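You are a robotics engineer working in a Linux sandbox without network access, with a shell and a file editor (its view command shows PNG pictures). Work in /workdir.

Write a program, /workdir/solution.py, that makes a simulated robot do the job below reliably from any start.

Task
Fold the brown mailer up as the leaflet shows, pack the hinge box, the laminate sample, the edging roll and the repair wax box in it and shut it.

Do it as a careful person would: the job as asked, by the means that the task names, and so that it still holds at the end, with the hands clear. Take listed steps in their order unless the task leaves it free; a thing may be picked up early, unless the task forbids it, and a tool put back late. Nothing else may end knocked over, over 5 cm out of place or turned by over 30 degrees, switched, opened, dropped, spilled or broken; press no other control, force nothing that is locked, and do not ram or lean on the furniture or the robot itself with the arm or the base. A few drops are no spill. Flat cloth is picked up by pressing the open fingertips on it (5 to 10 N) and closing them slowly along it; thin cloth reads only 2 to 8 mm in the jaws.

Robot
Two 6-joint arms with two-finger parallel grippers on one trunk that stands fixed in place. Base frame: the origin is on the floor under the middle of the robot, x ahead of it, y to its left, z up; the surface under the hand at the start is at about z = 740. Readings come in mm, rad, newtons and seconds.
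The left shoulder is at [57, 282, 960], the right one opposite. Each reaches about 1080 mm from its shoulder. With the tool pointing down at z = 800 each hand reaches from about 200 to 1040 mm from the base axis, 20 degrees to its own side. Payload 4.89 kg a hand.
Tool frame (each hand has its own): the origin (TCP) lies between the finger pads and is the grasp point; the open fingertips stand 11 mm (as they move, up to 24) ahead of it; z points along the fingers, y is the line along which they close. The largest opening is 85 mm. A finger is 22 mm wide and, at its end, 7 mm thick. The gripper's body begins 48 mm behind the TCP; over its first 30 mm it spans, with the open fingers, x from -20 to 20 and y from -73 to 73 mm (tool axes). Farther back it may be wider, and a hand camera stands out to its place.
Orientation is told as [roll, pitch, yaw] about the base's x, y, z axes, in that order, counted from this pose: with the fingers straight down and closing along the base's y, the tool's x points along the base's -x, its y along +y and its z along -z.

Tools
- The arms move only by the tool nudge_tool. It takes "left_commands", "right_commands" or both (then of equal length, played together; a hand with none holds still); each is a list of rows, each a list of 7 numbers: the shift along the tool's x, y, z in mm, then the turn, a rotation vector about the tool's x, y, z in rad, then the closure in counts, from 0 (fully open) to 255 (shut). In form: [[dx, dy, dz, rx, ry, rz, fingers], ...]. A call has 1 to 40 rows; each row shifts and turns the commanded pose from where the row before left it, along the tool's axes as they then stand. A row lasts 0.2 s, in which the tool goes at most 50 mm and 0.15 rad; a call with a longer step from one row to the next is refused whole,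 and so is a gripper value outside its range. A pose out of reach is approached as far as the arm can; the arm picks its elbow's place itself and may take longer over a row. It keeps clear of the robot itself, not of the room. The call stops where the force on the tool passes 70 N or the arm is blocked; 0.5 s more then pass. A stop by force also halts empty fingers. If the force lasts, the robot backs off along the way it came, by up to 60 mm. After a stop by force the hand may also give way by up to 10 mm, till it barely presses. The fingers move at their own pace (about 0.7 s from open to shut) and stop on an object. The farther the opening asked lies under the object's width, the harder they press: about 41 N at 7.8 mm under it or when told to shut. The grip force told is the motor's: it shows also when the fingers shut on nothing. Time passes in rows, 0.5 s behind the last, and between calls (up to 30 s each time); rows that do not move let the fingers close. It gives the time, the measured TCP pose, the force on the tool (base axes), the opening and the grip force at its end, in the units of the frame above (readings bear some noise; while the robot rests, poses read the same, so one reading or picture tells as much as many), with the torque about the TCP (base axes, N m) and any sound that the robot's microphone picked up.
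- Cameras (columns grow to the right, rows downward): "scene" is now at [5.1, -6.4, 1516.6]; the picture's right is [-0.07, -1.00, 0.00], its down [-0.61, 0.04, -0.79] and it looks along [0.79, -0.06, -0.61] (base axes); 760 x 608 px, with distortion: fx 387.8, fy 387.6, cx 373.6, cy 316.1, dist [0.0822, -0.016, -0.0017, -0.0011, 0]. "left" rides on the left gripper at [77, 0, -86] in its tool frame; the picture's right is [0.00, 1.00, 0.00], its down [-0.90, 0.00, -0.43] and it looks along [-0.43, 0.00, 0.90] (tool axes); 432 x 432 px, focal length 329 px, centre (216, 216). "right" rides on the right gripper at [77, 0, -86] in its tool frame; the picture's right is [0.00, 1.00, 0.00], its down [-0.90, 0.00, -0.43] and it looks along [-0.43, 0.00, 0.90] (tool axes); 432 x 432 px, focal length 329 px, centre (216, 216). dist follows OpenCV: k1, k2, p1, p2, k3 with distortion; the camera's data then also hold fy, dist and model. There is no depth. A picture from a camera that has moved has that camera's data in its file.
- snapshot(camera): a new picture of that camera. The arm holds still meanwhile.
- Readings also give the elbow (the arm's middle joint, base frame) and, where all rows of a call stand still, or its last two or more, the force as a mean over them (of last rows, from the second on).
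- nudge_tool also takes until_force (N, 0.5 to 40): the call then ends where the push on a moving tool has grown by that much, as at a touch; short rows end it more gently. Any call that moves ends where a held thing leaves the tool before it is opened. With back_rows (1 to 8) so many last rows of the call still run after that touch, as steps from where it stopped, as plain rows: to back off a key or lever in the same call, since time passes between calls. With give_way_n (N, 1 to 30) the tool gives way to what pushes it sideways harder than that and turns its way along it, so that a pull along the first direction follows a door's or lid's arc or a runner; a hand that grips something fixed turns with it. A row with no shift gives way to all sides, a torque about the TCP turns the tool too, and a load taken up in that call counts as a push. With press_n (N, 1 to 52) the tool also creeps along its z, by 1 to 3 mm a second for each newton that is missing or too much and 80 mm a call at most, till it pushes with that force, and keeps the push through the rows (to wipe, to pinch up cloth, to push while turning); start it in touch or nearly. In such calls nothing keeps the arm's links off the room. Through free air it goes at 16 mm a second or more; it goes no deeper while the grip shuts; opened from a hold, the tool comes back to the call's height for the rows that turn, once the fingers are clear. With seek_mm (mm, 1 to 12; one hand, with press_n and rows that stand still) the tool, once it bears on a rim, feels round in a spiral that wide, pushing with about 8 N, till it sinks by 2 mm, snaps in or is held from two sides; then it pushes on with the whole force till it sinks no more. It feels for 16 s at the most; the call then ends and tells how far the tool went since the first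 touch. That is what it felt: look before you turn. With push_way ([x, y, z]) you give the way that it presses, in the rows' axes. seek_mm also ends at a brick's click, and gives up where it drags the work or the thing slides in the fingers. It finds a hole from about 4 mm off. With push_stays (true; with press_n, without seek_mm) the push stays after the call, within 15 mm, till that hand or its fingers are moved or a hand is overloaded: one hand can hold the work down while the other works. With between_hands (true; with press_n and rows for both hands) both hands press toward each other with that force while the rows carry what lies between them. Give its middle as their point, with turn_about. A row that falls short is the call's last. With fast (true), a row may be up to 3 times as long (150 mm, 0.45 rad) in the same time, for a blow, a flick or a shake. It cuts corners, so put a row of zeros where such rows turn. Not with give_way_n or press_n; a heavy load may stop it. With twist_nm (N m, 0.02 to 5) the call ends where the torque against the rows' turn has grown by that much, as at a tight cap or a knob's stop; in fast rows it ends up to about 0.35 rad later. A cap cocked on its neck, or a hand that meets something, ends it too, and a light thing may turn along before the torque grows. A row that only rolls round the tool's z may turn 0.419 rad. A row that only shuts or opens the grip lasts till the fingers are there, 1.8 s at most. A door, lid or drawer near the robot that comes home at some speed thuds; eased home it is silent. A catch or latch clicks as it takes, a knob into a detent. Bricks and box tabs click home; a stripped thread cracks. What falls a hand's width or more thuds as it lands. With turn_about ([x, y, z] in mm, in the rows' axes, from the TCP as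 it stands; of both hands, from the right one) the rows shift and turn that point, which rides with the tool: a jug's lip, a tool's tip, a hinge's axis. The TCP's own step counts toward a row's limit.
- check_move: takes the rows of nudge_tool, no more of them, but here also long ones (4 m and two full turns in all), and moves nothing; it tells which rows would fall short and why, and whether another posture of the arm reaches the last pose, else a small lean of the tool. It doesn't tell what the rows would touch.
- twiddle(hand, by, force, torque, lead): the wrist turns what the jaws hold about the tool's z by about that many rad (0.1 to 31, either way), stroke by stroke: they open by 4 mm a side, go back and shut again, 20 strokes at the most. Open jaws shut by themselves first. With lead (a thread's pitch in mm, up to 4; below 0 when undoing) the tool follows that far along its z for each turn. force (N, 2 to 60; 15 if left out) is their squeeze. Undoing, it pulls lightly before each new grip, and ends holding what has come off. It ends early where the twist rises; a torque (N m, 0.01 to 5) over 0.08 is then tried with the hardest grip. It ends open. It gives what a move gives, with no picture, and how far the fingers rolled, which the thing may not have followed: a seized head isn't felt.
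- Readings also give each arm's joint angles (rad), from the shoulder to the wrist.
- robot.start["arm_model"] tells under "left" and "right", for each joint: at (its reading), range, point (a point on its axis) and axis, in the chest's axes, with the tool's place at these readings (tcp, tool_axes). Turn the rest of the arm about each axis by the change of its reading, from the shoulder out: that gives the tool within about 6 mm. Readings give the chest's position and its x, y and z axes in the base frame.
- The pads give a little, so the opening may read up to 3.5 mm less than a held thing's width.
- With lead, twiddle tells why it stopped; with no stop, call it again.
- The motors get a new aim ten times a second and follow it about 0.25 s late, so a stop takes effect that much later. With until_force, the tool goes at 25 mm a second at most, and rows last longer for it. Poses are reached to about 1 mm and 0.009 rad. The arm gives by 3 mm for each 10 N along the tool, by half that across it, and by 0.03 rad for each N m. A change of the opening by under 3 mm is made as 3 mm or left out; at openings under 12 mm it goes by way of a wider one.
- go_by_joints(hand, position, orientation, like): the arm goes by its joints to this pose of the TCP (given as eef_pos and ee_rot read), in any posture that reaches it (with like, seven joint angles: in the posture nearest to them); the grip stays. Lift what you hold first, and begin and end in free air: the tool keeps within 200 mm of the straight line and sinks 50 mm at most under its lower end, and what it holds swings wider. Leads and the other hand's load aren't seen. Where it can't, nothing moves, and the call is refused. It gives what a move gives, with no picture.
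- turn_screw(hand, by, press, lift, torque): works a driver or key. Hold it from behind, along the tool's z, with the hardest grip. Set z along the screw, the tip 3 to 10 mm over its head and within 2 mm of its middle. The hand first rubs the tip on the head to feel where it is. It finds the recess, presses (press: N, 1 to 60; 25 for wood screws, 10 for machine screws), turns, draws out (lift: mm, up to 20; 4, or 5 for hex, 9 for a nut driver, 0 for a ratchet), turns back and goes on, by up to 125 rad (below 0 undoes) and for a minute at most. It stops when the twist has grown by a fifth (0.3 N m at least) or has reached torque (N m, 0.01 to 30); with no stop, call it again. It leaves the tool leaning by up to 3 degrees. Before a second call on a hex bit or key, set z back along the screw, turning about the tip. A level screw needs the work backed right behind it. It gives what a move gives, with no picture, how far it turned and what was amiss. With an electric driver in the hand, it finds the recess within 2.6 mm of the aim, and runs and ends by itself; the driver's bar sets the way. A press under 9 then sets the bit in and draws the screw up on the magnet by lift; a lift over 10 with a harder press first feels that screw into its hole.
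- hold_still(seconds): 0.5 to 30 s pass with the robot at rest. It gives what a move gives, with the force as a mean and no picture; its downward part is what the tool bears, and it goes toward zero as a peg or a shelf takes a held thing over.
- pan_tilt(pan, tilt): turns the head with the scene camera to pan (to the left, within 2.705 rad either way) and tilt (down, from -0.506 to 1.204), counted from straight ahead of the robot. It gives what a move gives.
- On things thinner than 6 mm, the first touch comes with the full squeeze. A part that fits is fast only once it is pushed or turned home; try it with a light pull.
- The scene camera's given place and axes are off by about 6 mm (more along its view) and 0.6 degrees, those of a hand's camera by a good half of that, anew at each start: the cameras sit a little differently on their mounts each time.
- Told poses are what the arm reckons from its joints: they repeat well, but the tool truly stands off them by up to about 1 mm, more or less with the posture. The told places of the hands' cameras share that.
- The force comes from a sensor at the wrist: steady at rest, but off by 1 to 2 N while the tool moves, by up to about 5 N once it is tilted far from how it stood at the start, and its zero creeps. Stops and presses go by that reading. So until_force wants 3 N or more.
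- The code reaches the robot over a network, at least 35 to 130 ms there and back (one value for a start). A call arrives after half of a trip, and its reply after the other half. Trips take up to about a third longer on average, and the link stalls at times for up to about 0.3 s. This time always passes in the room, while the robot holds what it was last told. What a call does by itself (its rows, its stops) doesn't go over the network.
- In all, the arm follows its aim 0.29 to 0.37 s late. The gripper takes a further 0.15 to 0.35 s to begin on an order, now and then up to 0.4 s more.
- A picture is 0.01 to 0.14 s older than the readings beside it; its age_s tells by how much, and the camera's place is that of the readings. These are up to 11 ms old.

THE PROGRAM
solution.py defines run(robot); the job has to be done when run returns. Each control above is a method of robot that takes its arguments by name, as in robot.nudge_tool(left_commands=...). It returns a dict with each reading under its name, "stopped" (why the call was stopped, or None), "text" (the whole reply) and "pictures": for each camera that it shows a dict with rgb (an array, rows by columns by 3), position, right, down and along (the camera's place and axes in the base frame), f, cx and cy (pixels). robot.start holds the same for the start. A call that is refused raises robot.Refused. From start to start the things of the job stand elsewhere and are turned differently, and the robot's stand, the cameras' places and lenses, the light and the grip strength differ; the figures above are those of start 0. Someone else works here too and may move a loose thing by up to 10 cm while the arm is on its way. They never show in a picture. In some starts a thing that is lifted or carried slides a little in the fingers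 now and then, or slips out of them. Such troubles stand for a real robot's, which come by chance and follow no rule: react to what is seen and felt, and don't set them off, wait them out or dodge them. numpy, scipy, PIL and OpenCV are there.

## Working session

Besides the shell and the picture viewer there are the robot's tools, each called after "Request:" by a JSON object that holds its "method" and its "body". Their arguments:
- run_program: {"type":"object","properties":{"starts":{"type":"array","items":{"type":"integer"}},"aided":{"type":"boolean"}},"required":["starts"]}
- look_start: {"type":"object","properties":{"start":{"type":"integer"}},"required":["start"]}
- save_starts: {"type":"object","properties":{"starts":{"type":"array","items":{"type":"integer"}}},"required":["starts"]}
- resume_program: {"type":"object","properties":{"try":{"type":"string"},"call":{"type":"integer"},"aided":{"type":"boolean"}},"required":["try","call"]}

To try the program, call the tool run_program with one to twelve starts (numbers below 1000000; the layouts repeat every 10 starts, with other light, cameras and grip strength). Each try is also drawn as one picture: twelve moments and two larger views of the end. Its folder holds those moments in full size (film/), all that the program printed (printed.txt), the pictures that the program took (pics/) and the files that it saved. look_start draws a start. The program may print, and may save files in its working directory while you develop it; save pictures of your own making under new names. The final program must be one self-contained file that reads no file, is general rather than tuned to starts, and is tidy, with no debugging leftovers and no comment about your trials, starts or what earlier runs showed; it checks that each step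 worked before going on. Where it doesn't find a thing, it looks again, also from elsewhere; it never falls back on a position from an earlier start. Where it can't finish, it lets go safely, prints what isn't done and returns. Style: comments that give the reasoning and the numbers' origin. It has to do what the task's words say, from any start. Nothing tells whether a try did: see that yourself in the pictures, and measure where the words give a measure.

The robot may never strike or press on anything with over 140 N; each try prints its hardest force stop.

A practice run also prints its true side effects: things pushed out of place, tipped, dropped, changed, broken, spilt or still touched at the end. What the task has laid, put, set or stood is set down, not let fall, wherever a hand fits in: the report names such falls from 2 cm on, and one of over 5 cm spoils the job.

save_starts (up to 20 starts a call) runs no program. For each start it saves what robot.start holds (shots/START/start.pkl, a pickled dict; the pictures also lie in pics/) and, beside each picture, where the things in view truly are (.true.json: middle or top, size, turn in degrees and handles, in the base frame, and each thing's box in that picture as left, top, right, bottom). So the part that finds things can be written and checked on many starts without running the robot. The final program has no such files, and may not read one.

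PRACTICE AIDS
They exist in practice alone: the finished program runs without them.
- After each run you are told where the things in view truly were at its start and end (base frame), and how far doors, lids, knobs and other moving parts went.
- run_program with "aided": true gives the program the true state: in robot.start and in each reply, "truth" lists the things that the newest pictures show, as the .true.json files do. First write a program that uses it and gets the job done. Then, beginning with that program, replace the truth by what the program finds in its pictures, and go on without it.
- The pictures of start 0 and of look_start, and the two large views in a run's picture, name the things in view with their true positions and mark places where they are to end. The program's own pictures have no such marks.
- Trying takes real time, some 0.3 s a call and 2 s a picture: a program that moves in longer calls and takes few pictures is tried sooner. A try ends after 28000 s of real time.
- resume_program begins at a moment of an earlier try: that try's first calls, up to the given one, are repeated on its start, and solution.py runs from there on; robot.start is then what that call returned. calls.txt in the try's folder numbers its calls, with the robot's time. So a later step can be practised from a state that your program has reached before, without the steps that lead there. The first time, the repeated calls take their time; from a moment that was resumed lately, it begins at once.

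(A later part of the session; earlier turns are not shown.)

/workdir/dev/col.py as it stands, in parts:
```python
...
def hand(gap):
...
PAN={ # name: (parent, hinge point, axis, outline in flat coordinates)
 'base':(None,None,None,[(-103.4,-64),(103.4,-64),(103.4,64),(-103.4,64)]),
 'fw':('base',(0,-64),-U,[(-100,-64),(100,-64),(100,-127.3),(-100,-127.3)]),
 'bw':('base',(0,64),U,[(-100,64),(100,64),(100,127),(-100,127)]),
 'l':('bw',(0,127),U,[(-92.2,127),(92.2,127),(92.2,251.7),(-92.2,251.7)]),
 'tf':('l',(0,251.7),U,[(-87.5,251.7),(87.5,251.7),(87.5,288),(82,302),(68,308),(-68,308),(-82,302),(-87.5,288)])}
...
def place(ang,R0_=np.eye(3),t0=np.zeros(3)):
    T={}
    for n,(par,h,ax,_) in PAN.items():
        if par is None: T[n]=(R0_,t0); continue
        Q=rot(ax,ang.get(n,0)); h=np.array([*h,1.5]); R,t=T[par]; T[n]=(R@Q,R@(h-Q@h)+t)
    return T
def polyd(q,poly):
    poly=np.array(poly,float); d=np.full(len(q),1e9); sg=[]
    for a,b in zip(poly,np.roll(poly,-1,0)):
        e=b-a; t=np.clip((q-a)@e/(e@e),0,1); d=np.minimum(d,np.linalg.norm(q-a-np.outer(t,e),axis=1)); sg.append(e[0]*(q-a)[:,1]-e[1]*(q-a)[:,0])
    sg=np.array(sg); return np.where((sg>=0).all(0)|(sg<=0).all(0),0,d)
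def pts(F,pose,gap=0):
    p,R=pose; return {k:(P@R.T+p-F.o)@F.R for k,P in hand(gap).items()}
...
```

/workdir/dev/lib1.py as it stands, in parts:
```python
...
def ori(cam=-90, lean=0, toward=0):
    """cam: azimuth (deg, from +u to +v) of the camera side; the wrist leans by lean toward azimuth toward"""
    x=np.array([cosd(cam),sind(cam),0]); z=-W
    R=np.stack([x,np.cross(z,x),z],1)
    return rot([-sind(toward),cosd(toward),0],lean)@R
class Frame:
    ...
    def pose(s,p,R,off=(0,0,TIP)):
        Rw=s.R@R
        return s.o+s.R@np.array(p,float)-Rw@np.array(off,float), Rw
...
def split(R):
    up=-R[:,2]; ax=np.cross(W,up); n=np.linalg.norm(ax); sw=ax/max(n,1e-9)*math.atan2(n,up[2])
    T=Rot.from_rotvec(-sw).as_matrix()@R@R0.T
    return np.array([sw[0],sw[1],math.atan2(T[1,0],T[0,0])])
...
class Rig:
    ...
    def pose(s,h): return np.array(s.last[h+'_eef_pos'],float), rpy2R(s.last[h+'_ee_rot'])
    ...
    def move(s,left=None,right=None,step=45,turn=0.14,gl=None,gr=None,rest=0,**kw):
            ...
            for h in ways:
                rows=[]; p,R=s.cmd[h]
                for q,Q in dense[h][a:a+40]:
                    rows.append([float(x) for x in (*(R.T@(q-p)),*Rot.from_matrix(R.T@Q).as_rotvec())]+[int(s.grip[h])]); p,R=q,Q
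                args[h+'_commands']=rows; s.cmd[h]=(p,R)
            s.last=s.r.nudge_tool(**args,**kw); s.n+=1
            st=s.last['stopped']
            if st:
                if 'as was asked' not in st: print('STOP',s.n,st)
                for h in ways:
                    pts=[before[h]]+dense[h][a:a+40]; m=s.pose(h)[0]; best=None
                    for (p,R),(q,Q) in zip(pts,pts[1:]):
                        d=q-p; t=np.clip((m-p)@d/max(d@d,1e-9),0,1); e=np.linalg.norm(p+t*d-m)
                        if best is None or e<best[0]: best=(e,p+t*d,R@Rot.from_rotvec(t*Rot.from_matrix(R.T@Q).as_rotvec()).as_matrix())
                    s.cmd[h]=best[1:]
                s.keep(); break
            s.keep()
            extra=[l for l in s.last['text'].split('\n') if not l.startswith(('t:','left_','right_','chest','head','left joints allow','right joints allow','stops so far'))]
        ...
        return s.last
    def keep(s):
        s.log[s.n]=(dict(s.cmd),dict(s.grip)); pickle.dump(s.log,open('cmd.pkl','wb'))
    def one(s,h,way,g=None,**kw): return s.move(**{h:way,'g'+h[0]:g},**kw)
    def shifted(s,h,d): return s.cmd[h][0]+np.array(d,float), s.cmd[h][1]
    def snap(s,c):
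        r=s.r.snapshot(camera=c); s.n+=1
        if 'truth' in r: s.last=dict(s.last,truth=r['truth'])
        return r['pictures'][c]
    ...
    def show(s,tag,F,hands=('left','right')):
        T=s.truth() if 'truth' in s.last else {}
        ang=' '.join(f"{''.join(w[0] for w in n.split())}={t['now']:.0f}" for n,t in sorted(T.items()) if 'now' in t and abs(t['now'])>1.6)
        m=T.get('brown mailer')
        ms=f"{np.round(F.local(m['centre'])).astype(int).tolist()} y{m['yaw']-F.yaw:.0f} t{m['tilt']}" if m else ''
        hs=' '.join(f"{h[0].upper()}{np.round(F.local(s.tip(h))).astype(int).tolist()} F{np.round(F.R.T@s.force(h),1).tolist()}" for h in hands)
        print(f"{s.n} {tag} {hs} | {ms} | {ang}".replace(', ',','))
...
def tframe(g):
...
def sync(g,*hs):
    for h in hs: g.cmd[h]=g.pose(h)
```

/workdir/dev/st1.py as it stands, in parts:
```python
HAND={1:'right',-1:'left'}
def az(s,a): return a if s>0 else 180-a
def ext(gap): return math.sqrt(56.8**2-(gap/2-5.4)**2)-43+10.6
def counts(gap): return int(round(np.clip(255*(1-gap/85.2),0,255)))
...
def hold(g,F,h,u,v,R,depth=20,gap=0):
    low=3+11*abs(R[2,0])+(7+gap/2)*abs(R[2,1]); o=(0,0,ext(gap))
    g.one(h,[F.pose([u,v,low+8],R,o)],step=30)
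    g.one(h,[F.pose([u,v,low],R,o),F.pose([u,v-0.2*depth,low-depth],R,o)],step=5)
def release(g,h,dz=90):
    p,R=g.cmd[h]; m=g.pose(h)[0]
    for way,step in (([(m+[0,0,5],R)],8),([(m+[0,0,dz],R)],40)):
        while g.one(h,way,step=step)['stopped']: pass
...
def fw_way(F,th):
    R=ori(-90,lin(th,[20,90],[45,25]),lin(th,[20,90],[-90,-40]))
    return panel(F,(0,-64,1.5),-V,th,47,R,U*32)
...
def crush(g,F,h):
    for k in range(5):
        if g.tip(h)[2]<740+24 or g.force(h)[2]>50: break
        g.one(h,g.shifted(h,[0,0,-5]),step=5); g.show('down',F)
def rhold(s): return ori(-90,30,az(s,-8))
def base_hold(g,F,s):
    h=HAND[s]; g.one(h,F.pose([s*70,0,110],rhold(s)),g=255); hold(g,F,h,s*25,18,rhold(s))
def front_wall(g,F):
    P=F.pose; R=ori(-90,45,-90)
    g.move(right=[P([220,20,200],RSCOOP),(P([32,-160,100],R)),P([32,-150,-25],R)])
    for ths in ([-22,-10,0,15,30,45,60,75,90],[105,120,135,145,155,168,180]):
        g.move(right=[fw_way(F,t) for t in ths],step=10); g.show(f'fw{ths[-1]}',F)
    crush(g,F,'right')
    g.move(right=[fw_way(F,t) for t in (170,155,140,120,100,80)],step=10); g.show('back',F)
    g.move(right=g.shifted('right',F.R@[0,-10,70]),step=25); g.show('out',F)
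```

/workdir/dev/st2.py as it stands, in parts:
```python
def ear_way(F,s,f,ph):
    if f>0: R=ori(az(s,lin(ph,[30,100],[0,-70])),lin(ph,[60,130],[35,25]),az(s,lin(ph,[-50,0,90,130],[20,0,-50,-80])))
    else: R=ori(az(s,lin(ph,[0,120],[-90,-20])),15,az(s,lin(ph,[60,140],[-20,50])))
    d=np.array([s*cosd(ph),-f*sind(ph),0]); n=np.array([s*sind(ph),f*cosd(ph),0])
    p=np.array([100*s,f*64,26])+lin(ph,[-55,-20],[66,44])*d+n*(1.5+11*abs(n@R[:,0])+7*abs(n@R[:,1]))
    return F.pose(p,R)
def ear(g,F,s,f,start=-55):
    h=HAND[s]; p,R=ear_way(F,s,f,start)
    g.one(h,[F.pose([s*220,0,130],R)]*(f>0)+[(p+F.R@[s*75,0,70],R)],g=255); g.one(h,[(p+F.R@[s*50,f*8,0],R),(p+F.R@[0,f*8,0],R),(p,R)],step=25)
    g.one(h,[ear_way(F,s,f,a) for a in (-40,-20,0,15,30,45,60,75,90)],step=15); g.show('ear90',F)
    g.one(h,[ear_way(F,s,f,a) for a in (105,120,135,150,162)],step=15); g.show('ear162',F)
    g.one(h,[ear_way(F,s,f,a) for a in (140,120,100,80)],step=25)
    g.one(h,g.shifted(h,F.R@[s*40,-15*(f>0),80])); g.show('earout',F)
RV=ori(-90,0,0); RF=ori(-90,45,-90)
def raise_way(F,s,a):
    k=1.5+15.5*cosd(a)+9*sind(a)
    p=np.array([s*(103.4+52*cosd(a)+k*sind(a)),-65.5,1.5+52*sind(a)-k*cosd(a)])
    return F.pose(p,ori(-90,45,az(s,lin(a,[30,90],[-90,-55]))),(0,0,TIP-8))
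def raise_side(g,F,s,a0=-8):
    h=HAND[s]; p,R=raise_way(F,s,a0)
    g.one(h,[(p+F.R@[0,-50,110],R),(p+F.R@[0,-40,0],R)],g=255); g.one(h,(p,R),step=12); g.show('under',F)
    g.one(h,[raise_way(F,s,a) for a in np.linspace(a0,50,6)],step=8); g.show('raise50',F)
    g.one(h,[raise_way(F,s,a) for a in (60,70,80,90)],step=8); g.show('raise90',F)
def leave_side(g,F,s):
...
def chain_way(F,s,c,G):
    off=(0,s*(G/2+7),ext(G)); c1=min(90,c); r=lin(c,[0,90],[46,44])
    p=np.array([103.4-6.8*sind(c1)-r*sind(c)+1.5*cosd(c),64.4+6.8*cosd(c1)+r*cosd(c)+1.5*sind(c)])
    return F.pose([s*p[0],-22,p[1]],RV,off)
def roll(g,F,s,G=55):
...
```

View /tmp/c.png

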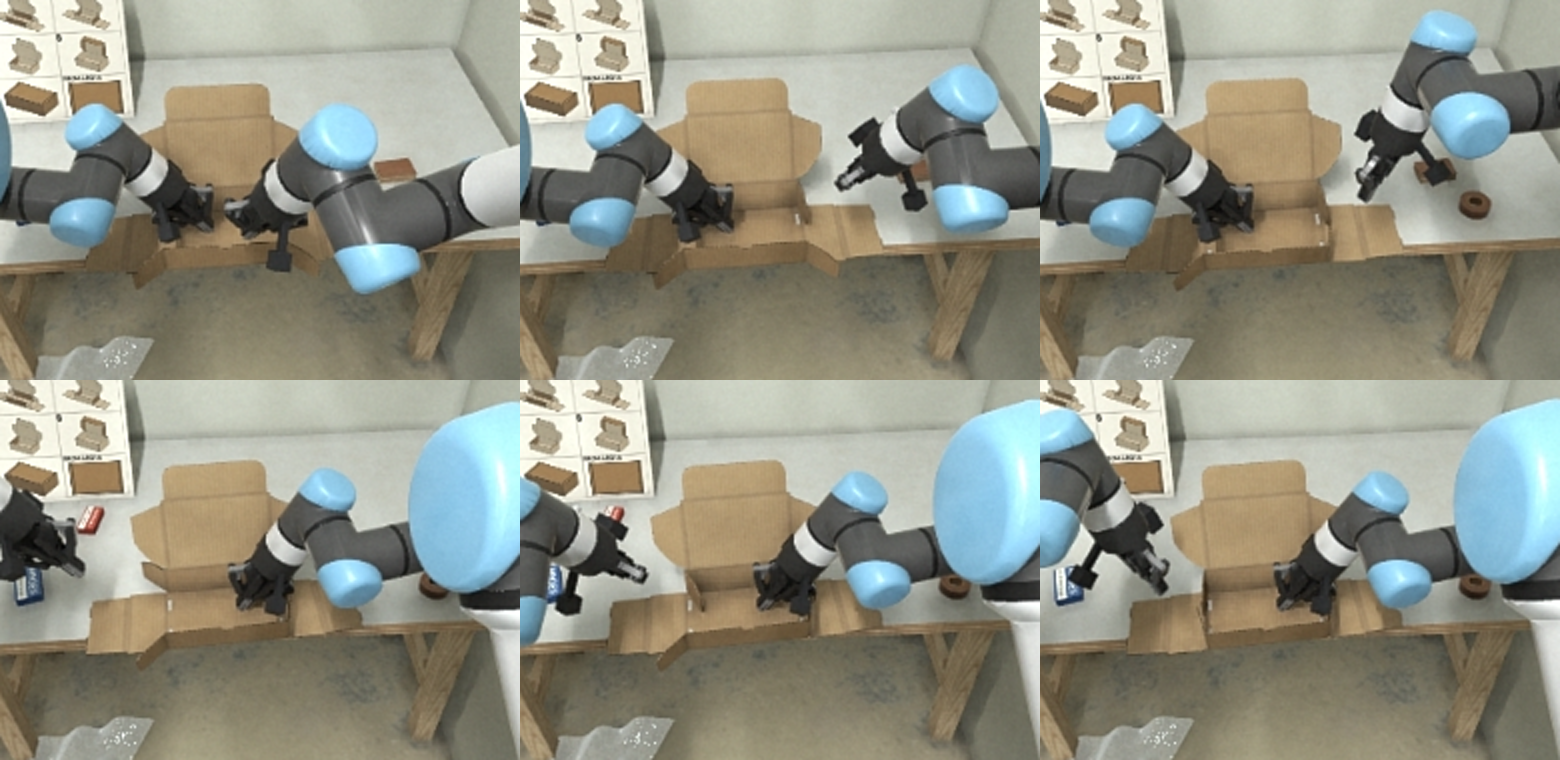

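```bash
cd /workdir; cat > /tmp/t.py <<'EOF'
import sys; sys.path.insert(0,'/workdir/dev')
from col import *
from scipy.spatial import cKDTree
exec(open('/workdir/dev/st1.py').read()); exec(open('/workdir/dev/st2.py').read())
F=Frame(658,3,-90)
def cloud(poses): return cKDTree(np.vstack([np.vstack(list(pts(F,p,G).values()))[::2] for p,G in poses]))
def panels(A):
    T=place(A); P=[]
    for n,(R,t) in T.items():
        if n=='base': continue
        o=np.array(PAN[n][3]); u,v=np.meshgrid(np.arange(o[:,0].min(),o[:,0].max()+1,3),np.arange(o[:,1].min(),o[:,1].max()+1,3)); q=np.stack([u.ravel(),v.ravel()],1)
        q=q[polyd(q,o)==0]; P.append(np.c_[q,np.full(len(q),1.5)]@R.T+t)
    return np.vstack(P)
A=dict(bw=90,fw=90,l=-22,rlw=29,llw=29,rbe=88,rfe=88,lbe=88,lfe=88,low=45,row=45)
pan=[panels(A)]+[panels(dict(A,rbe=a,rfe=a)) for a in (110,130,162)]
stage={'ears':(cloud([(ear_way(F,1,f,a),0) for f in (1,-1) for a in (90,120,140,162)]),np.vstack(pan)),
 'roll':(cloud([(chain_way(F,1,c,55),55) for c in (0,30,60,90)]+[(F.pose([uo-Gn/2,-22,w],RV,(0,0,ext(Gn))),Gn) for Gn,w,uo in ((55,56,111),(55,42,108),(33,27,105),(8,25,105))]+[(raise_way(F,1,a),0) for a in (0,45,90)]),np.vstack([panels(A)]+[panels(dict(A,row=90,rwt=90,riw=a)) for a in (0,30,60,90)]))}
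H=np.vstack(list(hand(0).values()))[::3]
for name,(other,pn) in stage.items():
    pt=cKDTree(pn); res=[]
    for u in (-30,-20,-10,0,10):
      for v in (-10,0,10,20):
        for cam in (-90,-120,-150,-180,-60):
          for lean in (15,25,35):
            for tw in (180,200,160):
                R=ori(cam,lean,tw); p,Rw=F.pose([u,v,5],R); P=(H@Rw.T+p-F.o)@F.R
                a=pt.query(P,distance_upper_bound=60)[0].min()-1.5; b=other.query(P,distance_upper_bound=80)[0].min()
                res.append((min(a,b*.7),a,b,u,v,cam,lean,tw))
    res.sort(reverse=True); print(name)
    for r in res[:10]: print(np.round(r,0))
EOF
time python3 /tmp/t.py
```

```text
ears
[ 12.  12.  21. -30.   0. -60.  15. 160.]
[ 12.  14.  17. -20.  10. -60.  15. 180.]
[ 12.  12.  22. -30.  20. -60.  15. 200.]
[ 12.  12.  24. -30.  10. -60.  15. 180.]
[ 11.  16.  16. -20.  20. -60.  15. 200.]
[ 10.  12.  14. -20.   0. -60.  15. 160.]
[  10.   10.   15.  -20.    0. -150.   15.  200.]
[  10.   10.   21.  -30.    0. -150.   15.  200.]
[   9.    9.   26.  -30.  -10. -150.   15.  160.]
[   9.    9.   18.  -20.  -10. -150.   15.  160.]
roll
[ 12.  12.  24.  10.  20. -60.  35. 200.]
[ 12.  12.  18. -30.   0. -60.  15. 160.]
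[ 12.  13.  17. -20.   0. -60.  15. 180.]
[ 12.  12.  19. -30.  20. -60.  15. 200.]
[ 12.  12.  20. -30.  10. -60.  15. 180.]
[ 12.  12.  17.  10.  10. -60.  35. 200.]
[ 11.  13.  16. -20.  10. -60.  15. 200.]
[ 10.  14.  15. -20. -10. -60.  15. 160.]
[ 10.  12.  15.   0.  20. -60.  25. 200.]
[ 10.  11.  15.   0.  10. -60.  25. 200.]
real	2m36.190s
user	2m35.101s
sys	0m0.115s
```

```bash
cd /workdir; python3 - <<'EOF'
s=open('dev/st1.py').read()
s=s.replace("""        g.one(h,g.shifted(h,[0,0,-5]),step=5); g.show('down',F)
""","""        g.one(h,g.shifted(h,[0,0,-5]),step=5); g.show('down',F)
    g.wait(4)
""")
s=s.replace("def front_wall","""def mid_hold(g,F,s):
    h=HAND[s]; R=ori(az(-s,-60),15,az(-s,185)); g.one(h,F.pose([s*45,12,120],R),g=255); hold(g,F,h,s*20,12,R,depth=18)
def park(g,F,s):
    h=HAND[s]; release(g,h,110); g.one(h,F.pose([s*220,-10,160],ori(-90,20,az(s,0))))
def front_wall""")
open('dev/st1.py','w').write(s)
s=open('dev/lib1.py').read()
s=s.replace("    def keep(s):","""    def wait(s,t): s.last=s.r.hold_still(seconds=t); s.n+=1
    def keep(s):""")
open('dev/lib1.py','w').write(s)
s=open('dev/st2.py').read()
s=s.replace("(105,120,135,150,162)],step=15)","(105,120,135,150,162)],step=15,rest=10)")
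s=s.replace("(60,70,80,90)],step=8); g.show('raise90',F)","(60,70,80,87)],step=8); g.show('raise90',F)")
open('dev/st2.py','w').write(s)
EOF
cat > dev/run.py <<'EOF'
def look(g):
    g.snap('scene'); F=tframe(g); print(F.o.round(1),round(F.yaw,1)); g.show('look',F,()); return F
def run(robot):
    g=Rig(robot,('024_start4',56)); F=Frame(657.0,3.5,-89.4)
    crush(g,F,'right')
    g.move(right=[fw_way(F,t) for t in (170,155,140,120,100,80)],step=10); g.show('back',F)
    g.move(right=g.shifted('right',F.R@[0,-10,70]),step=25); g.show('out',F)
    ear(g,F,1,1); ear(g,F,1,-1); F=look(g)
    park(g,F,-1); mid_hold(g,F,1); F=look(g)
    ear(g,F,-1,1); ear(g,F,-1,-1); F=look(g)
    raise_side(g,F,-1); F=look(g)
EOF
./mk
```

```text
(no output)
```

Request:
{"method": "resume_program", "body": {"try": "024_start4", "call": 56, "aided": true}}

```text
start 4: the program ran to its end; ended at 214 s after 42 calls; force stops 0; side effects: spares mailer is still touched; spares mailer left side is still touched; picture: runs/025_start4/film.png
truly, at the start (base frame, mm): brown mailer middle [745.0, 28.0, 741.0], turned -101.0 degrees; hinge box middle [750.0, 361.0, 749.0], turned -165.0 degrees; brown mailer inside top [749.0, 28.0, 743.0], turned -101.0 degrees; laminate sample middle [797.0, -330.0, 749.0], turned -84.0 degrees; edging roll middle [701.0, -380.0, 749.0], turned 41.0 degrees; repair wax box middle [930.0, 274.0, 748.0], turned 171.0 degrees; brown mailer left front ear middle [678.0, 173.0, 741.0], turned to -0.0 degrees (shut 90.0, open 0.0); brown mailer left wall top middle [778.0, 195.0, 741.0], turned to 0.0 degrees (shut 90.0, open 0.0); brown mailer left outer wall middle [771.0, 161.0, 741.0], turned to 0.0 degrees (shut 90.0, open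 0.0); brown mailer left inner wall middle [784.0, 229.0, 741.0], turned to 0.0 degrees (shut 90.0, open 0.0); brown mailer front wall middle [652.0, 47.0, 741.0], turned to 0.0 degrees (shut 90.0, open 0.0); brown mailer right inner wall middle [706.0, -172.0, 741.0], turned to 0.0 degrees (shut 90.0, open 0.0); brown mailer right wall top middle [713.0, -138.0, 741.0], turned to 0.0 degrees (shut 90.0, open 0.0); brown mailer left back ear middle [862.0, 137.0, 741.0], turned to 0.0 degrees (shut 90.0, open 0.0); brown mailer right outer wall middle [719.0, -104.0, 741.0], turned to 0.0 degrees (shut 90.0, open 0.0); brown mailer right back ear middle [813.0, -116.0, 741.0], turned to 0.0 degrees (shut 90.0, open 0.0)
truly, at the end (base frame, mm): brown mailer middle [657.0, 4.0, 741.0], turned -89.0 degrees; hinge box middle [750.0, 361.0, 749.0], turned -165.0 degrees; brown mailer inside top [661.0, 4.0, 743.0], turned -89.0 degrees; laminate sample middle [797.0, -330.0, 749.0], turned -84.0 degrees; repair wax box middle [930.0, 274.0, 748.0], turned 171.0 degrees; brown mailer left front ear middle [616.0, 104.0, 775.0], turned to 89.0 degrees (shut 90.0, open 0.0); brown mailer back wall middle [725.0, 5.0, 773.0], turned to 82.4 degrees (shut 90.0, open 0.0); brown mailer right back ear middle [698.0, -97.0, 775.0], turned to 86.9 degrees (shut 90.0, open 0.0); brown mailer left outer wall middle [655.0, 109.0, 773.0], turned to 86.9 degrees (shut 90.0, open 0.0); brown mailer front wall middle [589.0, 3.0, 773.0], turned to 83.3 degrees (shut 90.0, open 0.0); brown mailer left inner wall middle [655.0, 113.0, 842.0], turned to -0.0 degrees (shut 90.0, open 0.0); brown mailer right front ear middle [619.0, -98.0, 775.0], turned to 87.5 degrees (shut 90.0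, open 0.0); brown mailer right outer wall middle [659.0, -131.0, 742.0], turned to 0.0 degrees (shut 90.0, open 0.0); brown mailer left back ear middle [695.0, 105.0, 775.0], turned to 89.0 degrees (shut 90.0, open 0.0); brown mailer lid middle [762.0, 6.0, 857.0], turned to -24.1 degrees (shut 90.0, open 0.0); brown mailer right wall top middle [660.0, -166.0, 742.0], turned to 0.0 degrees (shut 90.0, open 0.0)
truly, parts that move: brown mailer left front ear turns from 90 (shut) to 0 (open) degrees: -0 at the start, -43.4 to 159.6 on the way, 89 at the end; brown mailer left wall top turns from 90 (shut) to 0 (open) degrees: 0 at the start, 0 to 0 on the way, 0 at the end; brown mailer left outer wall turns from 90 (shut) to 0 (open) degrees: 0 at the start, 0 to 86.9 on the way, 86.9 at the end; brown mailer left inner wall turns from 90 (shut) to 0 (open) degrees: 0 at the start, 0 to 0 on the way, -0 at the end; brown mailer front wall turns from 90 (shut) to 0 (open) degrees: 0 at the start, -1.6 to 161.5 on the way, 83.3 at the end; brown mailer right inner wall turns from 90 (shut) to 0 (open) degrees: 0 at the start, 0 to 0 on the way, -0 at the end; brown mailer right wall top turns from 90 (shut) to 0 (open) degrees: 0 at the start, 0 to 0 on the way, 0 at the end; brown mailer left back ear turns from 90 (shut) to 0 (open) degrees: 0 at the start, -44.6 to 157.3 on the way, 89 at the end
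9
59 out L[-24,18,4] F[0.3,5.6,30.8] R[32,-94,116] F[-0.9,-0.6,-1.4] | [0,0,1] y0 t0 | bw=92 fw=94 l=-24 rbe=-45 rfe=-43 rlw=29
62 ear90 L[-24,18,4] F[0.6,4.9,31.1] R[112,21,26] F[0.5,-0.5,-1.7] | [0,0,1] y0 t0 | bw=89 fw=94 l=-24 rbe=89 rfe=-43 rlw=29
63 ear162 L[-24,18,4] F[0.2,4.2,31.2] R[62,40,26] F[-0.1,-1.8,-0.7] | [0,0,1] y0 t0 | bw=83 fw=94 l=-24 rbe=158 rfe=-43 rlw=29
65 earout L[-24,18,4] F[-0.4,4.7,31.1] R[160,8,105] F[-1.2,-0.7,-1.8] | [0,0,1] y0 t0 | bw=83 fw=94 l=-24 rbe=87 rfe=-43 rlw=29
68 ear90 L[-24,18,4] F[0.2,4.1,31.7] R[114,-19,25] F[0.2,0.4,0.2] | [0,0,1] y0 t0 | bw=83 fw=92 l=-24 rbe=87 rfe=88 rlw=29
69 ear162 L[-24,18,4] F[0.4,4.4,31.6] R[61,-41,26] F[-0.2,1.2,-1.0] | [0,0,1] y0 t0 | bw=83 fw=83 l=-24 rbe=87 rfe=158 rlw=29
71 earout L[-24,18,4] F[-0.5,4.7,31.1] R[162,-22,105] F[0.2,0.1,-0.6] | [0,0,1] y0 t0 | bw=83 fw=83 l=-24 rbe=87 rfe=88 rlw=29
[657.    3.6 740. ] -88.9
72 look  | [0,0,1] y-0 t0 | bw=83 fw=83 lfe=-43 l=-24 rbe=87 rfe=88 rlw=29
[656.2   4.  740. ] -89.1
79 look  | [0,0,1] y0 t0 | bw=83 fw=83 lbe=-45 lfe=-43 l=-24 rbe=87 rfe=88
83 ear90 L[-112,20,26] F[-1.7,0.5,-1.7] R[21,13,4] F[2.4,-2.6,30.6] | [0,1,1] y0 t0 | bw=88 fw=83 lbe=89 lfe=-43 rbe=87 rfe=88
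84 ear162 L[-62,39,26] F[-1.1,-1.1,-0.9] R[21,14,4] F[2.2,-2.6,30.6] | [0,1,1] y0 t0 | bw=82 fw=83 lbe=157 lfe=-43 l=-24 rbe=87 rfe=88
86 earout L[-159,8,106] F[0.0,0.2,-2.0] R[21,14,4] F[2.6,-2.5,30.5] | [0,1,1] y0 t0 | bw=82 fw=83 lbe=87 l=-24 rbe=87 rfe=88
89 ear90 L[-114,-20,26] F[-1.4,0.0,-0.3] R[21,14,4] F[1.8,-2.3,30.4] | [0,1,1] y0 t0 | bw=82 fw=90 lbe=87 lfe=88 l=-24 rbe=87 rfe=88
90 ear162 L[-61,-42,26] F[-0.9,1.8,-0.4] R[21,14,4] F[1.9,-2.2,30.4] | [0,1,1] y0 t0 | bw=82 fw=83 lbe=87 lfe=160 l=-24 rbe=87 rfe=88
92 earout L[-162,-23,105] F[0.1,0.4,-1.2] R[21,14,4] F[2.6,-1.8,30.5] | [0,1,1] y0 t0 | bw=82 fw=83 lbe=87 lfe=88 l=-24 rbe=87 rfe=88
[656.8   3.9 740. ] -89.1
93 look  | [0,0,1] y0 t0 | bw=82 fw=83 lbe=87 lfe=88 l=-24 rbe=87 rfe=88
95 under L[-154,-59,-27] F[-0.3,-1.1,-1.5] R[21,13,4] F[1.6,-2.6,30.7] | [0,0,1] y0 t0 | bw=82 fw=83 lbe=87 lfe=88 l=-24 rbe=87 rfe=88
96 raise50 L[-150,-60,24] F[-1.6,-2.4,-4.7] R[21,13,4] F[1.3,-1.2,29.7] | [0,0,1] y0 t0 | bw=82 fw=83 lbe=87 lfe=88 low=48 l=-24 rbe=87 rfe=88
97 raise90 L[-115,-61,47] F[-2.4,-0.3,-3.1] R[21,13,4] F[1.8,-1.7,30.4] | [0,0,1] y0 t0 | bw=82 fw=83 lbe=89 lfe=89 low=87 l=-24 rbe=87 rfe=88
[656.8   4.  740. ] -89.2
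98 look  | [0,0,1] y0 t0 | bw=82 fw=83 lbe=89 lfe=89 low=87 l=-24 rbe=87 rfe=88
```

```bash
cd /workdir; python3 - <<'EOF'
s=open('dev/run.py').read(); a=s.index('def run')
open('dev/run.py','w').write(s[:a]+'''def run(robot):
    g=Rig(robot,('025_start4',98)); F=Frame(656.8,4,-89.2)
    roll(g,F,-1)
''')
EOF
./mk
```

```text
(no output)
```

Request:
{"method": "resume_program", "body": {"try": "025_start4", "call": 98, "aided": true}}

```text
start 4: the program ran to its end; ended at 244 s after 24 calls; force stops 0; side effects: spares mailer is still touched; picture: runs/026_start4/film.png
truly, at the start (base frame, mm): brown mailer middle [745.0, 28.0, 741.0], turned -101.0 degrees; hinge box middle [750.0, 361.0, 749.0], turned -165.0 degrees; brown mailer inside top [749.0, 28.0, 743.0], turned -101.0 degrees; laminate sample middle [797.0, -330.0, 749.0], turned -84.0 degrees; edging roll middle [701.0, -380.0, 749.0], turned 41.0 degrees; repair wax box middle [930.0, 274.0, 748.0], turned 171.0 degrees; brown mailer left front ear middle [678.0, 173.0, 741.0], turned to -0.0 degrees (shut 90.0, open 0.0); brown mailer left wall top middle [778.0, 195.0, 741.0], turned to 0.0 degrees (shut 90.0, open 0.0); brown mailer left outer wall middle [771.0, 161.0, 741.0], turned to 0.0 degrees (shut 90.0, open 0.0); brown mailer left inner wall middle [784.0, 229.0, 741.0], turned to 0.0 degrees (shut 90.0, open 0.0); brown mailer front wall middle [652.0, 47.0, 741.0], turned to 0.0 degrees (shut 90.0, open 0.0); brown mailer right inner wall middle [706.0, -172.0, 741.0], turned to 0.0 degrees (shut 90.0, open 0.0); brown mailer right wall top middle [713.0, -138.0, 741.0], turned to 0.0 degrees (shut 90.0, open 0.0); brown mailer left back ear middle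 [862.0, 137.0, 741.0], turned to 0.0 degrees (shut 90.0, open 0.0); brown mailer right outer wall middle [719.0, -104.0, 741.0], turned to 0.0 degrees (shut 90.0, open 0.0); brown mailer right back ear middle [813.0, -116.0, 741.0], turned to 0.0 degrees (shut 90.0, open 0.0)
truly, at the end (base frame, mm): brown mailer middle [657.0, 7.0, 741.0], turned -89.0 degrees; hinge box middle [750.0, 361.0, 749.0], turned -165.0 degrees; brown mailer inside top [661.0, 7.0, 743.0], turned -89.0 degrees; laminate sample middle [797.0, -330.0, 749.0], turned -84.0 degrees; brown mailer back wall middle [723.0, 8.0, 773.0], turned to 86.0 degrees (shut 90.0, open 0.0); brown mailer right back ear middle [696.0, -93.0, 774.0], turned to 86.9 degrees (shut 90.0, open 0.0); brown mailer left wall top middle [655.0, 108.0, 806.0], turned to 73.7 degrees (shut 90.0, open 0.0); brown mailer front wall middle [591.0, 6.0, 773.0], turned to 86.0 degrees (shut 90.0, open 0.0); brown mailer right front ear middle [621.0, -94.0, 774.0], turned to 87.5 degrees (shut 90.0, open 0.0); brown mailer left inner wall middle [655.0, 100.0, 776.0], turned to 98.6 degrees (shut 90.0, open 0.0); brown mailer left outer wall middle [655.0, 111.0, 773.0], turned to 89.3 degrees (shut 90.0, open 0.0); brown mailer right outer wall middle [659.0, -128.0, 742.0], turned to 0.0 degrees (shut 90.0, open 0.0); brown mailer lid middle [755.0, 9.0, 859.0], turned to -24.2 degrees (shut 90.0, open 0.0); brown mailer right wall top middle [660.0, -162.0, 742.0], turned to 0.0 degrees (shut 90.0, open 0.0); brown mailer right inner wall middle [660.0, -197.0, 742.0], turned to -0.0 degrees (shut 90.0, open 0.0); brown mailer tuck flap middle [797.0, 10.0, 939.0], turned to -0.0 degrees (shut 90.0, open 0.0)
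truly, parts that move: brown mailer left front ear turns from 90 (shut) to 0 (open) degrees: -0 at the start, -78.9 to 159.6 on the way, 89.5 at the end; brown mailer left wall top turns from 90 (shut) to 0 (open) degrees: 0 at the start, 0 to 73.7 on the way, 73.7 at the end; brown mailer left outer wall turns from 90 (shut) to 0 (open) degrees: 0 at the start, 0 to 90.8 on the way, 89.3 at the end; brown mailer left inner wall turns from 90 (shut) to 0 (open) degrees: 0 at the start, 0 to 98.7 on the way, 98.6 at the end; brown mailer front wall turns from 90 (shut) to 0 (open) degrees: 0 at the start, 0 to 161.5 on the way, 86 at the end; brown mailer right inner wall turns from 90 (shut) to 0 (open) degrees: 0 at the start, 0 to 0 on the way, -0 at the end; brown mailer right wall top turns from 90 (shut) to 0 (open) degrees: 0 at the start, 0 to 0 on the way, 0 at the end; brown mailer left back ear turns from 90 (shut) to 0 (open) degrees: 0 at the start, 0 to 93.6 on the way, 89.5 at the end
99 slid L[-142,-23,112] F[-0.3,0.0,0.1] R[21,13,3] F[0.7,-1.8,30.4] | [0,0,1] y0 t0 | bw=82 fw=83 lbe=87 lfe=88 liw=3 low=76 l=-24 rbe=87 rfe=88
100 opened L[-142,-22,112] F[-0.7,0.3,-0.7] R[21,13,3] F[1.6,-1.5,30.6] | [0,0,1] y0 t0 | bw=82 fw=83 lbe=89 lfe=89 liw=4 low=88 l=-24 rbe=87 rfe=88
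101 ch30 L[-113,-22,106] F[-2.6,1.6,0.6] R[21,13,3] F[0.8,-1.6,30.7] | [0,0,1] y0 t0 | bw=82 fw=83 lbe=93 lfe=94 liw=13 low=91 l=-24 rbe=87 rfe=88
102 ch60 L[-94,-22,88] F[-2.1,1.7,2.0] R[21,13,3] F[1.0,-1.4,30.1] | [0,0,1] y0 t0 | bw=82 fw=83 lbe=94 lfe=94 liw=14 low=91 l=-24 rbe=87 rfe=88
103 ch90 L[-87,-22,62] F[-0.4,-0.6,2.9] R[21,13,3] F[1.5,-1.6,30.1] | [0,0,1] y0 t0 | bw=83 fw=83 lbe=93 lfe=91 liw=17 low=90 l=-24 rbe=87 rfe=88
105 roll55 55.6 0.1 L[-83,-22,53] F[-1.1,1.2,2.3] R[21,13,3] F[1.1,-1.5,30.2] | [0,0,1] y0 t0 | bw=84 fw=84 lbe=94 lfe=92 liw=20 low=90 l=-24 rbe=87 rfe=88
107 roll55 55.6 0.5 L[-81,-22,38] F[-0.9,0.6,2.2] R[21,13,3] F[1.1,-1.3,30.0] | [0,0,1] y0 t0 | bw=84 fw=85 lbe=93 lfe=91 liw=29 low=90 l=-24 rbe=87 rfe=88
109 roll45 43.8 1.7 L[-83,-22,30] F[-0.9,2.4,1.9] R[21,13,3] F[1.4,-1.4,30.8] | [0,0,1] y0 t0 | bw=86 fw=86 lbe=90 lfe=90 liw=36 low=90 l=-24 rbe=87 rfe=88
111 roll33 33.9 1.2 L[-89,-22,26] F[1.5,0.7,0.5] R[21,13,3] F[1.0,-1.6,30.4] | [0,0,1] y0 t0 | bw=86 fw=86 lbe=90 lfe=90 liw=48 low=89 l=-24 rbe=87 rfe=88
113 roll22 22.8 2.5 L[-94,-22,24] F[-0.9,-1.7,-0.3] R[21,13,3] F[1.1,-1.6,30.1] | [0,0,1] y0 t0 | bw=86 fw=86 lbe=90 lfe=90 liw=63 low=89 l=-24 rbe=87 rfe=88
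STOP 114 stopped in row 1 (left hand): the held thing left the tool; the commanded pose is now the measured one
115 roll14 20.3 35.4 L[-95,-22,25] F[-2.1,1.1,0.8] R[21,14,4] F[0.4,-0.6,2.6] | [0,0,2] y0 t0 | bw=86 fw=86 lbe=90 lfe=90 liw=75 low=89 l=-24 rbe=87 rfe=88
117 roll8 15.7 40.0 L[-101,-22,26] F[-1.7,0.0,3.8] R[20,13,4] F[-2.1,-0.8,2.7] | [-4,0,1] y0 t0 | bw=86 fw=86 lbe=90 lfe=90 liw=94 low=89 l=-24 rbe=87 rfe=88
119 open L[-101,-23,25] F[-0.1,0.1,-0.3] R[20,13,4] F[-0.9,-1.0,2.8] | [-3,0,1] y0 t0 | bw=86 fw=86 lfe=90 liw=99 low=89 l=-24 rbe=87 rfe=88
122 up L[-101,-23,114] F[-0.3,0.1,-0.3] R[20,13,4] F[-1.0,-0.3,2.3] | [-3,0,1] y0 t0 | bw=86 fw=86 lfe=90 liw=99 low=89 lwt=74 l=-24 rbe=87 rfe=88
```

```bash
cd /workdir; python3 - <<'EOF'
s=open('dev/run.py').read(); a=s.index('def run')
open('dev/run.py','w').write(s[:a]+'''def run(robot):
    g=Rig(robot,('026_start4',122)); F=look(g); sync(g,'right'); g.one('right',g.shifted('right',[0,0,-16]),step=5)
    s=-1;h='left'
    def at(Gn,w,uo=105.5): return F.pose([s*(uo-Gn/2),0,w],RV,(0,0,ext(Gn)))
    g.one(h,at(36,80,108),g=counts(36)); g.one(h,at(36,9,108),step=10); g.show('down',F)
    for Gn in (24,18,12,6):
        g.one(h,at(max(Gn,10),9),step=5,g=counts(Gn),rest=3); g.snap('scene'); g.show(f'roll{Gn} {g.last[h+"_finger_gap"]} {g.last[h+"_grip_force"]}',F)
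    g.one(h,g.cmd[h],g=counts(30)); g.show('open',F)
    release(g,h); g.snap('scene'); g.show('up',F)
''')
EOF
./mk
```

```text
(no output)
```

Request:
{"method": "resume_program", "body": {"try": "026_start4", "call": 122, "aided": true}}

```text
start 4: the program ran to its end; ended at 261 s after 16 calls; force stops 0; side effects: spares mailer is still touched; picture: runs/027_start4/film.png
truly, at the start (base frame, mm): brown mailer middle [745.0, 28.0, 741.0], turned -101.0 degrees; hinge box middle [750.0, 361.0, 749.0], turned -165.0 degrees; brown mailer inside top [749.0, 28.0, 743.0], turned -101.0 degrees; laminate sample middle [797.0, -330.0, 749.0], turned -84.0 degrees; edging roll middle [701.0, -380.0, 749.0], turned 41.0 degrees; repair wax box middle [930.0, 274.0, 748.0], turned 171.0 degrees; brown mailer left front ear middle [678.0, 173.0, 741.0], turned to -0.0 degrees (shut 90.0, open 0.0); brown mailer left wall top middle [778.0, 195.0, 741.0], turned to 0.0 degrees (shut 90.0, open 0.0); brown mailer left outer wall middle [771.0, 161.0, 741.0], turned to 0.0 degrees (shut 90.0, open 0.0); brown mailer left inner wall middle [784.0, 229.0, 741.0], turned to 0.0 degrees (shut 90.0, open 0.0); brown mailer front wall middle [652.0, 47.0, 741.0], turned to 0.0 degrees (shut 90.0, open 0.0); brown mailer right inner wall middle [706.0, -172.0, 741.0], turned to 0.0 degrees (shut 90.0, open 0.0); brown mailer right wall top middle [713.0, -138.0, 741.0], turned to 0.0 degrees (shut 90.0, open 0.0); brown mailer left back ear middle [862.0, 137.0, 741.0], turned to 0.0 degrees (shut 90.0, open 0.0); brown mailer right outer wall middle [719.0, -104.0, 741.0], turned to 0.0 degrees (shut 90.0, open 0.0); brown mailer right back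 ear middle [813.0, -116.0, 741.0], turned to 0.0 degrees (shut 90.0, open 0.0)
truly, at the end (base frame, mm): brown mailer middle [658.0, 8.0, 741.0], turned -89.0 degrees; hinge box middle [750.0, 361.0, 749.0], turned -165.0 degrees; brown mailer inside top [662.0, 8.0, 743.0], turned -89.0 degrees; laminate sample middle [797.0, -330.0, 749.0], turned -84.0 degrees; repair wax box middle [930.0, 274.0, 748.0], turned 171.0 degrees; brown mailer left wall top middle [656.0, 108.0, 805.0], turned to 76.6 degrees (shut 90.0, open 0.0); brown mailer back wall middle [724.0, 9.0, 773.0], turned to 86.0 degrees (shut 90.0, open 0.0); brown mailer right back ear middle [697.0, -93.0, 774.0], turned to 86.8 degrees (shut 90.0, open 0.0); brown mailer front wall middle [592.0, 6.0, 773.0], turned to 86.0 degrees (shut 90.0, open 0.0); brown mailer right front ear middle [622.0, -94.0, 774.0], turned to 87.4 degrees (shut 90.0, open 0.0); brown mailer left inner wall middle [656.0, 104.0, 775.0], turned to 102.6 degrees (shut 90.0, open 0.0); brown mailer left outer wall middle [656.0, 111.0, 773.0], turned to 89.7 degrees (shut 90.0, open 0.0); brown mailer left front ear middle [618.0, 107.0, 774.0], turned to 89.6 degrees (shut 90.0, open 0.0); brown mailer left lid wing middle [754.0, 125.0, 860.0], turned to 0.0 degrees (shut 90.0, open 0.0); brown mailer right outer wall middle [660.0, -127.0, 742.0], turned to 0.0 degrees (shut 90.0, open 0.0); brown mailer lid middle [756.0, 10.0, 859.0], turned to -24.3 degrees (shut 90.0, open 0.0)
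truly, parts that move: brown mailer left front ear turns from 90 (shut) to 0 (open) degrees: -0 at the start, -0 to 94.2 on the way, 89.6 at the end; brown mailer left wall top turns from 90 (shut) to 0 (open) degrees: 0 at the start, 0 to 78.2 on the way, 76.6 at the end; brown mailer left outer wall turns from 90 (shut) to 0 (open) degrees: 0 at the start, 0 to 90.8 on the way, 89.7 at the end; brown mailer left inner wall turns from 90 (shut) to 0 (open) degrees: 0 at the start, 0 to 109.4 on the way, 102.6 at the end; brown mailer front wall turns from 90 (shut) to 0 (open) degrees: 0 at the start, 0 to 86 on the way, 86 at the end; brown mailer right inner wall turns from 90 (shut) to 0 (open) degrees: 0 at the start, 0 to 0 on the way, 0 at the end; brown mailer right wall top turns from 90 (shut) to 0 (open) degrees: 0 at the start, 0 to 0 on the way, 0 at the end; brown mailer left back ear turns from 90 (shut) to 0 (open) degrees: 0 at the start, 0 to 93.6 on the way, 89.5 at the end
[657.    7.2 740. ] -89.0
123 look  | [0,0,1] y-0 t0 | bw=86 fw=86 lfe=90 liw=99 low=89 lwt=74 l=-24 rbe=87 rfe=88
126 down L[-90,0,8] F[-0.3,0.4,0.6] R[23,13,3] F[2.9,-10.4,34.1] | [0,0,1] y-0 t0 | bw=86 fw=86 lfe=90 liw=98 low=89 lwt=74 l=-24 rbe=87 rfe=87
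128 roll24 22.4 2.1 L[-94,0,8] F[-2.5,-0.8,0.1] R[23,14,3] F[2.8,-10.6,34.4] | [0,0,1] y-0 t0 | bw=86 fw=86 lfe=90 liw=89 low=89 l=-24 rbe=87 rfe=87
STOP 129 stopped in row 4 (left hand): the held thing left the tool; the commanded pose is now the measured one
130 roll18 17.5 0.0 L[-96,0,9] F[-0.3,0.4,0.1] R[23,14,4] F[0.7,-2.9,4.8] | [0,1,1] y-0 t0 | bw=86 fw=86 lfe=90 liw=108 low=90 l=-24 rbe=87 rfe=87
132 roll12 11.5 0.5 L[-99,0,9] F[0.3,0.9,-0.4] R[23,14,4] F[0.5,-2.2,4.4] | [0,1,1] y-0 t0 | bw=86 fw=86 lfe=90 liw=108 low=90 l=-24 rbe=87 rfe=87
134 roll6 9.1 26.7 L[-100,0,9] F[-0.3,0.0,0.0] R[23,14,4] F[-0.6,-1.6,3.5] | [-1,1,1] y-0 t0 | bw=86 fw=86 lfe=90 liw=109 low=90 l=-24 rbe=87 rfe=87
135 open L[-100,0,9] F[-0.5,0.7,-0.4] R[23,14,4] F[-0.5,-1.3,3.6] | [-1,1,1] y-0 t0 | bw=86 fw=86 lfe=90 liw=103 low=90 l=-24 rbe=87 rfe=87
138 up L[-101,-2,98] F[-0.4,0.7,-0.9] R[23,14,4] F[-0.3,-1.1,3.6] | [-1,1,1] y-0 t0 | bw=86 fw=86 lfe=90 liw=103 low=90 lwt=77 l=-24 rbe=87 rfe=87
```

```bash
cd /workdir; python3 - <<'EOF'
s=open('dev/lib1.py').read()
s=s.replace("""                if 'as was asked' not in st: print('STOP',s.n,st)
""","""                if 'as was asked' not in st: print('STOP',s.n,st[:70],[l for l in s.last['text'].split('\\n') if 'sound' in l or 'click' in l])
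""")
open('dev/lib1.py','w').write(s)
s=open('dev/run.py').read(); a=s.index('def run')
open('dev/run.py','w').write(s[:a]+'''def run(robot):
    g=Rig(robot,('027_start4',128)); F=Frame(657,7.2,-89)
    s=-1;h='left'
    def at(Gn,w,uo=105.5): return F.pose([s*(uo-Gn/2),0,w],RV,(0,0,ext(Gn)))
    for Gn in (18,12):
        g.one(h,at(max(Gn,10),9),step=5,g=counts(Gn),rest=3); print(g.last['text'][:150],[k for k in g.last if not k.startswith(('left','right'))]); g.show(f'roll{Gn} {g.last[h+"_finger_gap"]} {g.last[h+"_grip_force"]}',F)
    g.one(h,g.cmd[h],g=counts(30)); release(g,h); F=look(g)
    g.one(h,F.pose([s*100,0,80],RV),g=255,rest=3)
    for w in (68,62,56,50,44):
        g.one(h,F.pose([s*100,0,w],RV),step=4); g.snap('scene'); g.show('press',F)
    g.wait(3); release(g,h); g.one(h,F.pose([s*200,0,150],RV)); look(g); g.snap('right'); g.snap('left')
''')
EOF
./mk
```

```text
(no output)
```

Request:
{"method": "resume_program", "body": {"try": "027_start4", "call": 128, "aided": true}}

```text
start 4: the program ran to its end; ended at 273 s after 24 calls; force stops 0; side effects: spares mailer is still touched; picture: runs/028_start4/film.png
truly, at the start (base frame, mm): brown mailer middle [745.0, 28.0, 741.0], turned -101.0 degrees; hinge box middle [750.0, 361.0, 749.0], turned -165.0 degrees; brown mailer inside top [749.0, 28.0, 743.0], turned -101.0 degrees; laminate sample middle [797.0, -330.0, 749.0], turned -84.0 degrees; edging roll middle [701.0, -380.0, 749.0], turned 41.0 degrees; repair wax box middle [930.0, 274.0, 748.0], turned 171.0 degrees; brown mailer left front ear middle [678.0, 173.0, 741.0], turned to -0.0 degrees (shut 90.0, open 0.0); brown mailer left wall top middle [778.0, 195.0, 741.0], turned to 0.0 degrees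 (shut 90.0, open 0.0); brown mailer left outer wall middle [771.0, 161.0, 741.0], turned to 0.0 degrees (shut 90.0, open 0.0); brown mailer left inner wall middle [784.0, 229.0, 741.0], turned to 0.0 degrees (shut 90.0, open 0.0); brown mailer front wall middle [652.0, 47.0, 741.0], turned to 0.0 degrees (shut 90.0, open 0.0); brown mailer right inner wall middle [706.0, -172.0, 741.0], turned to 0.0 degrees (shut 90.0, open 0.0); brown mailer right wall top middle [713.0, -138.0, 741.0], turned to 0.0 degrees (shut 90.0, open 0.0); brown mailer left back ear middle [862.0, 137.0, 741.0], turned to 0.0 degrees (shut 90.0, open 0.0); brown mailer right outer wall middle [719.0, -104.0, 741.0], turned to 0.0 degrees (shut 90.0, open 0.0); brown mailer right back ear middle [813.0, -116.0, 741.0], turned to 0.0 degrees (shut 90.0, open 0.0)
truly, at the end (base frame, mm): brown mailer middle [658.0, 7.0, 741.0], turned -89.0 degrees; hinge box middle [750.0, 361.0, 749.0], turned -165.0 degrees; brown mailer inside top [662.0, 7.0, 743.0], turned -89.0 degrees; laminate sample middle [797.0, -330.0, 749.0], turned -84.0 degrees; brown mailer back wall middle [724.0, 8.0, 773.0], turned to 86.0 degrees (shut 90.0, open 0.0); brown mailer right back ear middle [697.0, -93.0, 774.0], turned to 86.9 degrees (shut 90.0, open 0.0); brown mailer front wall middle [592.0, 6.0, 773.0], turned to 86.0 degrees (shut 90.0, open 0.0); brown mailer right front ear middle [622.0, -94.0, 774.0], turned to 87.4 degrees (shut 90.0, open 0.0); brown mailer right outer wall middle [660.0, -128.0, 742.0], turned to 0.0 degrees (shut 90.0, open 0.0); brown mailer left inner wall middle [656.0, 103.0, 776.0], turned to 108.1 degrees (shut 90.0, open 0.0); brown mailer lid middle [756.0, 9.0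, 859.0], turned to -24.3 degrees (shut 90.0, open 0.0); brown mailer left outer wall middle [656.0, 111.0, 773.0], turned to 89.8 degrees (shut 90.0, open 0.0); brown mailer left wall top middle [656.0, 108.0, 806.0], turned to 69.6 degrees (shut 90.0, open 0.0); brown mailer left front ear middle [619.0, 107.0, 774.0], turned to 89.6 degrees (shut 90.0, open 0.0); brown mailer left lid wing middle [755.0, 124.0, 861.0], turned to 0.0 degrees (shut 90.0, open 0.0); brown mailer right wall top middle [661.0, -162.0, 742.0], turned to 0.0 degrees (shut 90.0, open 0.0)
truly, parts that move: brown mailer left front ear turns from 90 (shut) to 0 (open) degrees: -0 at the start, -0 to 89.8 on the way, 89.6 at the end; brown mailer left wall top turns from 90 (shut) to 0 (open) degrees: 0 at the start, 0 to 78.2 on the way, 69.6 at the end; brown mailer left outer wall turns from 90 (shut) to 0 (open) degrees: 0 at the start, 0 to 90.2 on the way, 89.8 at the end; brown mailer left inner wall turns from 90 (shut) to 0 (open) degrees: 0 at the start, 0 to 108.4 on the way, 108.1 at the end; brown mailer front wall turns from 90 (shut) to 0 (open) degrees: 0 at the start, 0 to 86 on the way, 86 at the end; brown mailer right inner wall turns from 90 (shut) to 0 (open) degrees: 0 at the start, 0 to 0 on the way, 0 at the end; brown mailer right wall top turns from 90 (shut) to 0 (open) degrees: 0 at the start, 0 to 0 on the way, 0 at the end; brown mailer left back ear turns from 90 (shut) to 0 (open) degrees: 0 at the start, 0 to 0 on the way, 0 at the end
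STOP 129 stopped in row 4 (left hand): the held thing left the tool; the comman []
t: 253.3
left_eef_pos: [655.1, 103.8, 772.4]
left_ee_rot: [-0.005, 0.0, 0.02]
left_wrist_force: [0.4, 0.1, 0.1]
left_mean force: [-0.15, 2.21, 0.25]
l ['stopped', 'text', 't', 'chest position', 'chest axes', 'head pan, tilt', 'stopped in row 4 (left hand)', 'truth', 'pictures']
129 roll18 17.5 0.1 L[-96,0,8] F[-0.1,0.4,0.1] R[23,14,4] F[0.7,-3.0,4.9] | [0,1,1] y0 t0 | bw=86 fw=86 lfe=90 liw=108 low=90 lwt=70 l=-24 rbe=87 rfe=87
t: 254.8
left_eef_pos: [655.0, 106.7, 772.7]
left_ee_rot: [-0.005, 0.0, 0.02]
left_wrist_force: [0.7, -0.3, 0.3]
left_mean force: [0.82, -0.43, 0.01]
 ['stopped', 'text', 't', 'chest position', 'chest axes', 'head pan, tilt', 'truth', 'pictures']
130 roll12 11.5 0.4 L[-99,0,9] F[0.3,0.7,0.3] R[23,14,4] F[0.4,-2.4,4.4] | [0,1,1] y0 t0 | bw=86 fw=86 lfe=90 liw=108 low=90 lwt=70 l=-24 rbe=87 rfe=87
[658.    7.4 740. ] -88.9
134 look  | [0,0,1] y-0 t0 | bw=86 fw=86 lfe=90 liw=108 low=90 lwt=70 l=-24 rbe=87 rfe=87
137 press L[-100,0,68] F[-0.4,0.6,2.1] R[24,13,4] F[0.7,-1.8,4.6] | [0,0,1] y-0 t0 | bw=86 fw=86 lfe=90 liw=108 low=90 lwt=70 l=-24 rbe=87 rfe=87
139 press L[-100,0,67] F[-1.7,-2.0,13.4] R[24,13,4] F[0.2,-1.0,3.8] | [0,0,1] y-0 t0 | bw=86 fw=86 lfe=90 liw=108 low=90 lwt=70 l=-24 rbe=87 rfe=87
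141 press L[-100,0,67] F[-3.3,-5.2,26.6] R[24,13,4] F[-0.0,-0.5,3.2] | [0,0,1] y-0 t0 | bw=86 fw=86 lfe=90 liw=108 low=90 lwt=70 l=-24 rbe=87 rfe=87
143 press L[-99,0,67] F[-4.4,-8.5,39.2] R[24,13,4] F[-0.2,0.5,2.8] | [0,0,1] y-0 t0 | bw=86 fw=86 lfe=90 liw=108 low=90 lwt=70 l=-24 rbe=87 rfe=87
145 press L[-99,0,67] F[-4.3,-12.0,52.4] R[24,13,4] F[-0.1,1.2,2.1] | [0,0,1] y-0 t0 | bw=86 fw=86 lfe=90 liw=108 low=90 lwt=70 l=-24 rbe=87 rfe=87
[658.    7.2 740. ] -89.0
150 look  | [0,0,1] y-0 t0 | bw=86 fw=86 lfe=90 liw=108 low=90 lwt=70 l=-24 rbe=87 rfe=87
```

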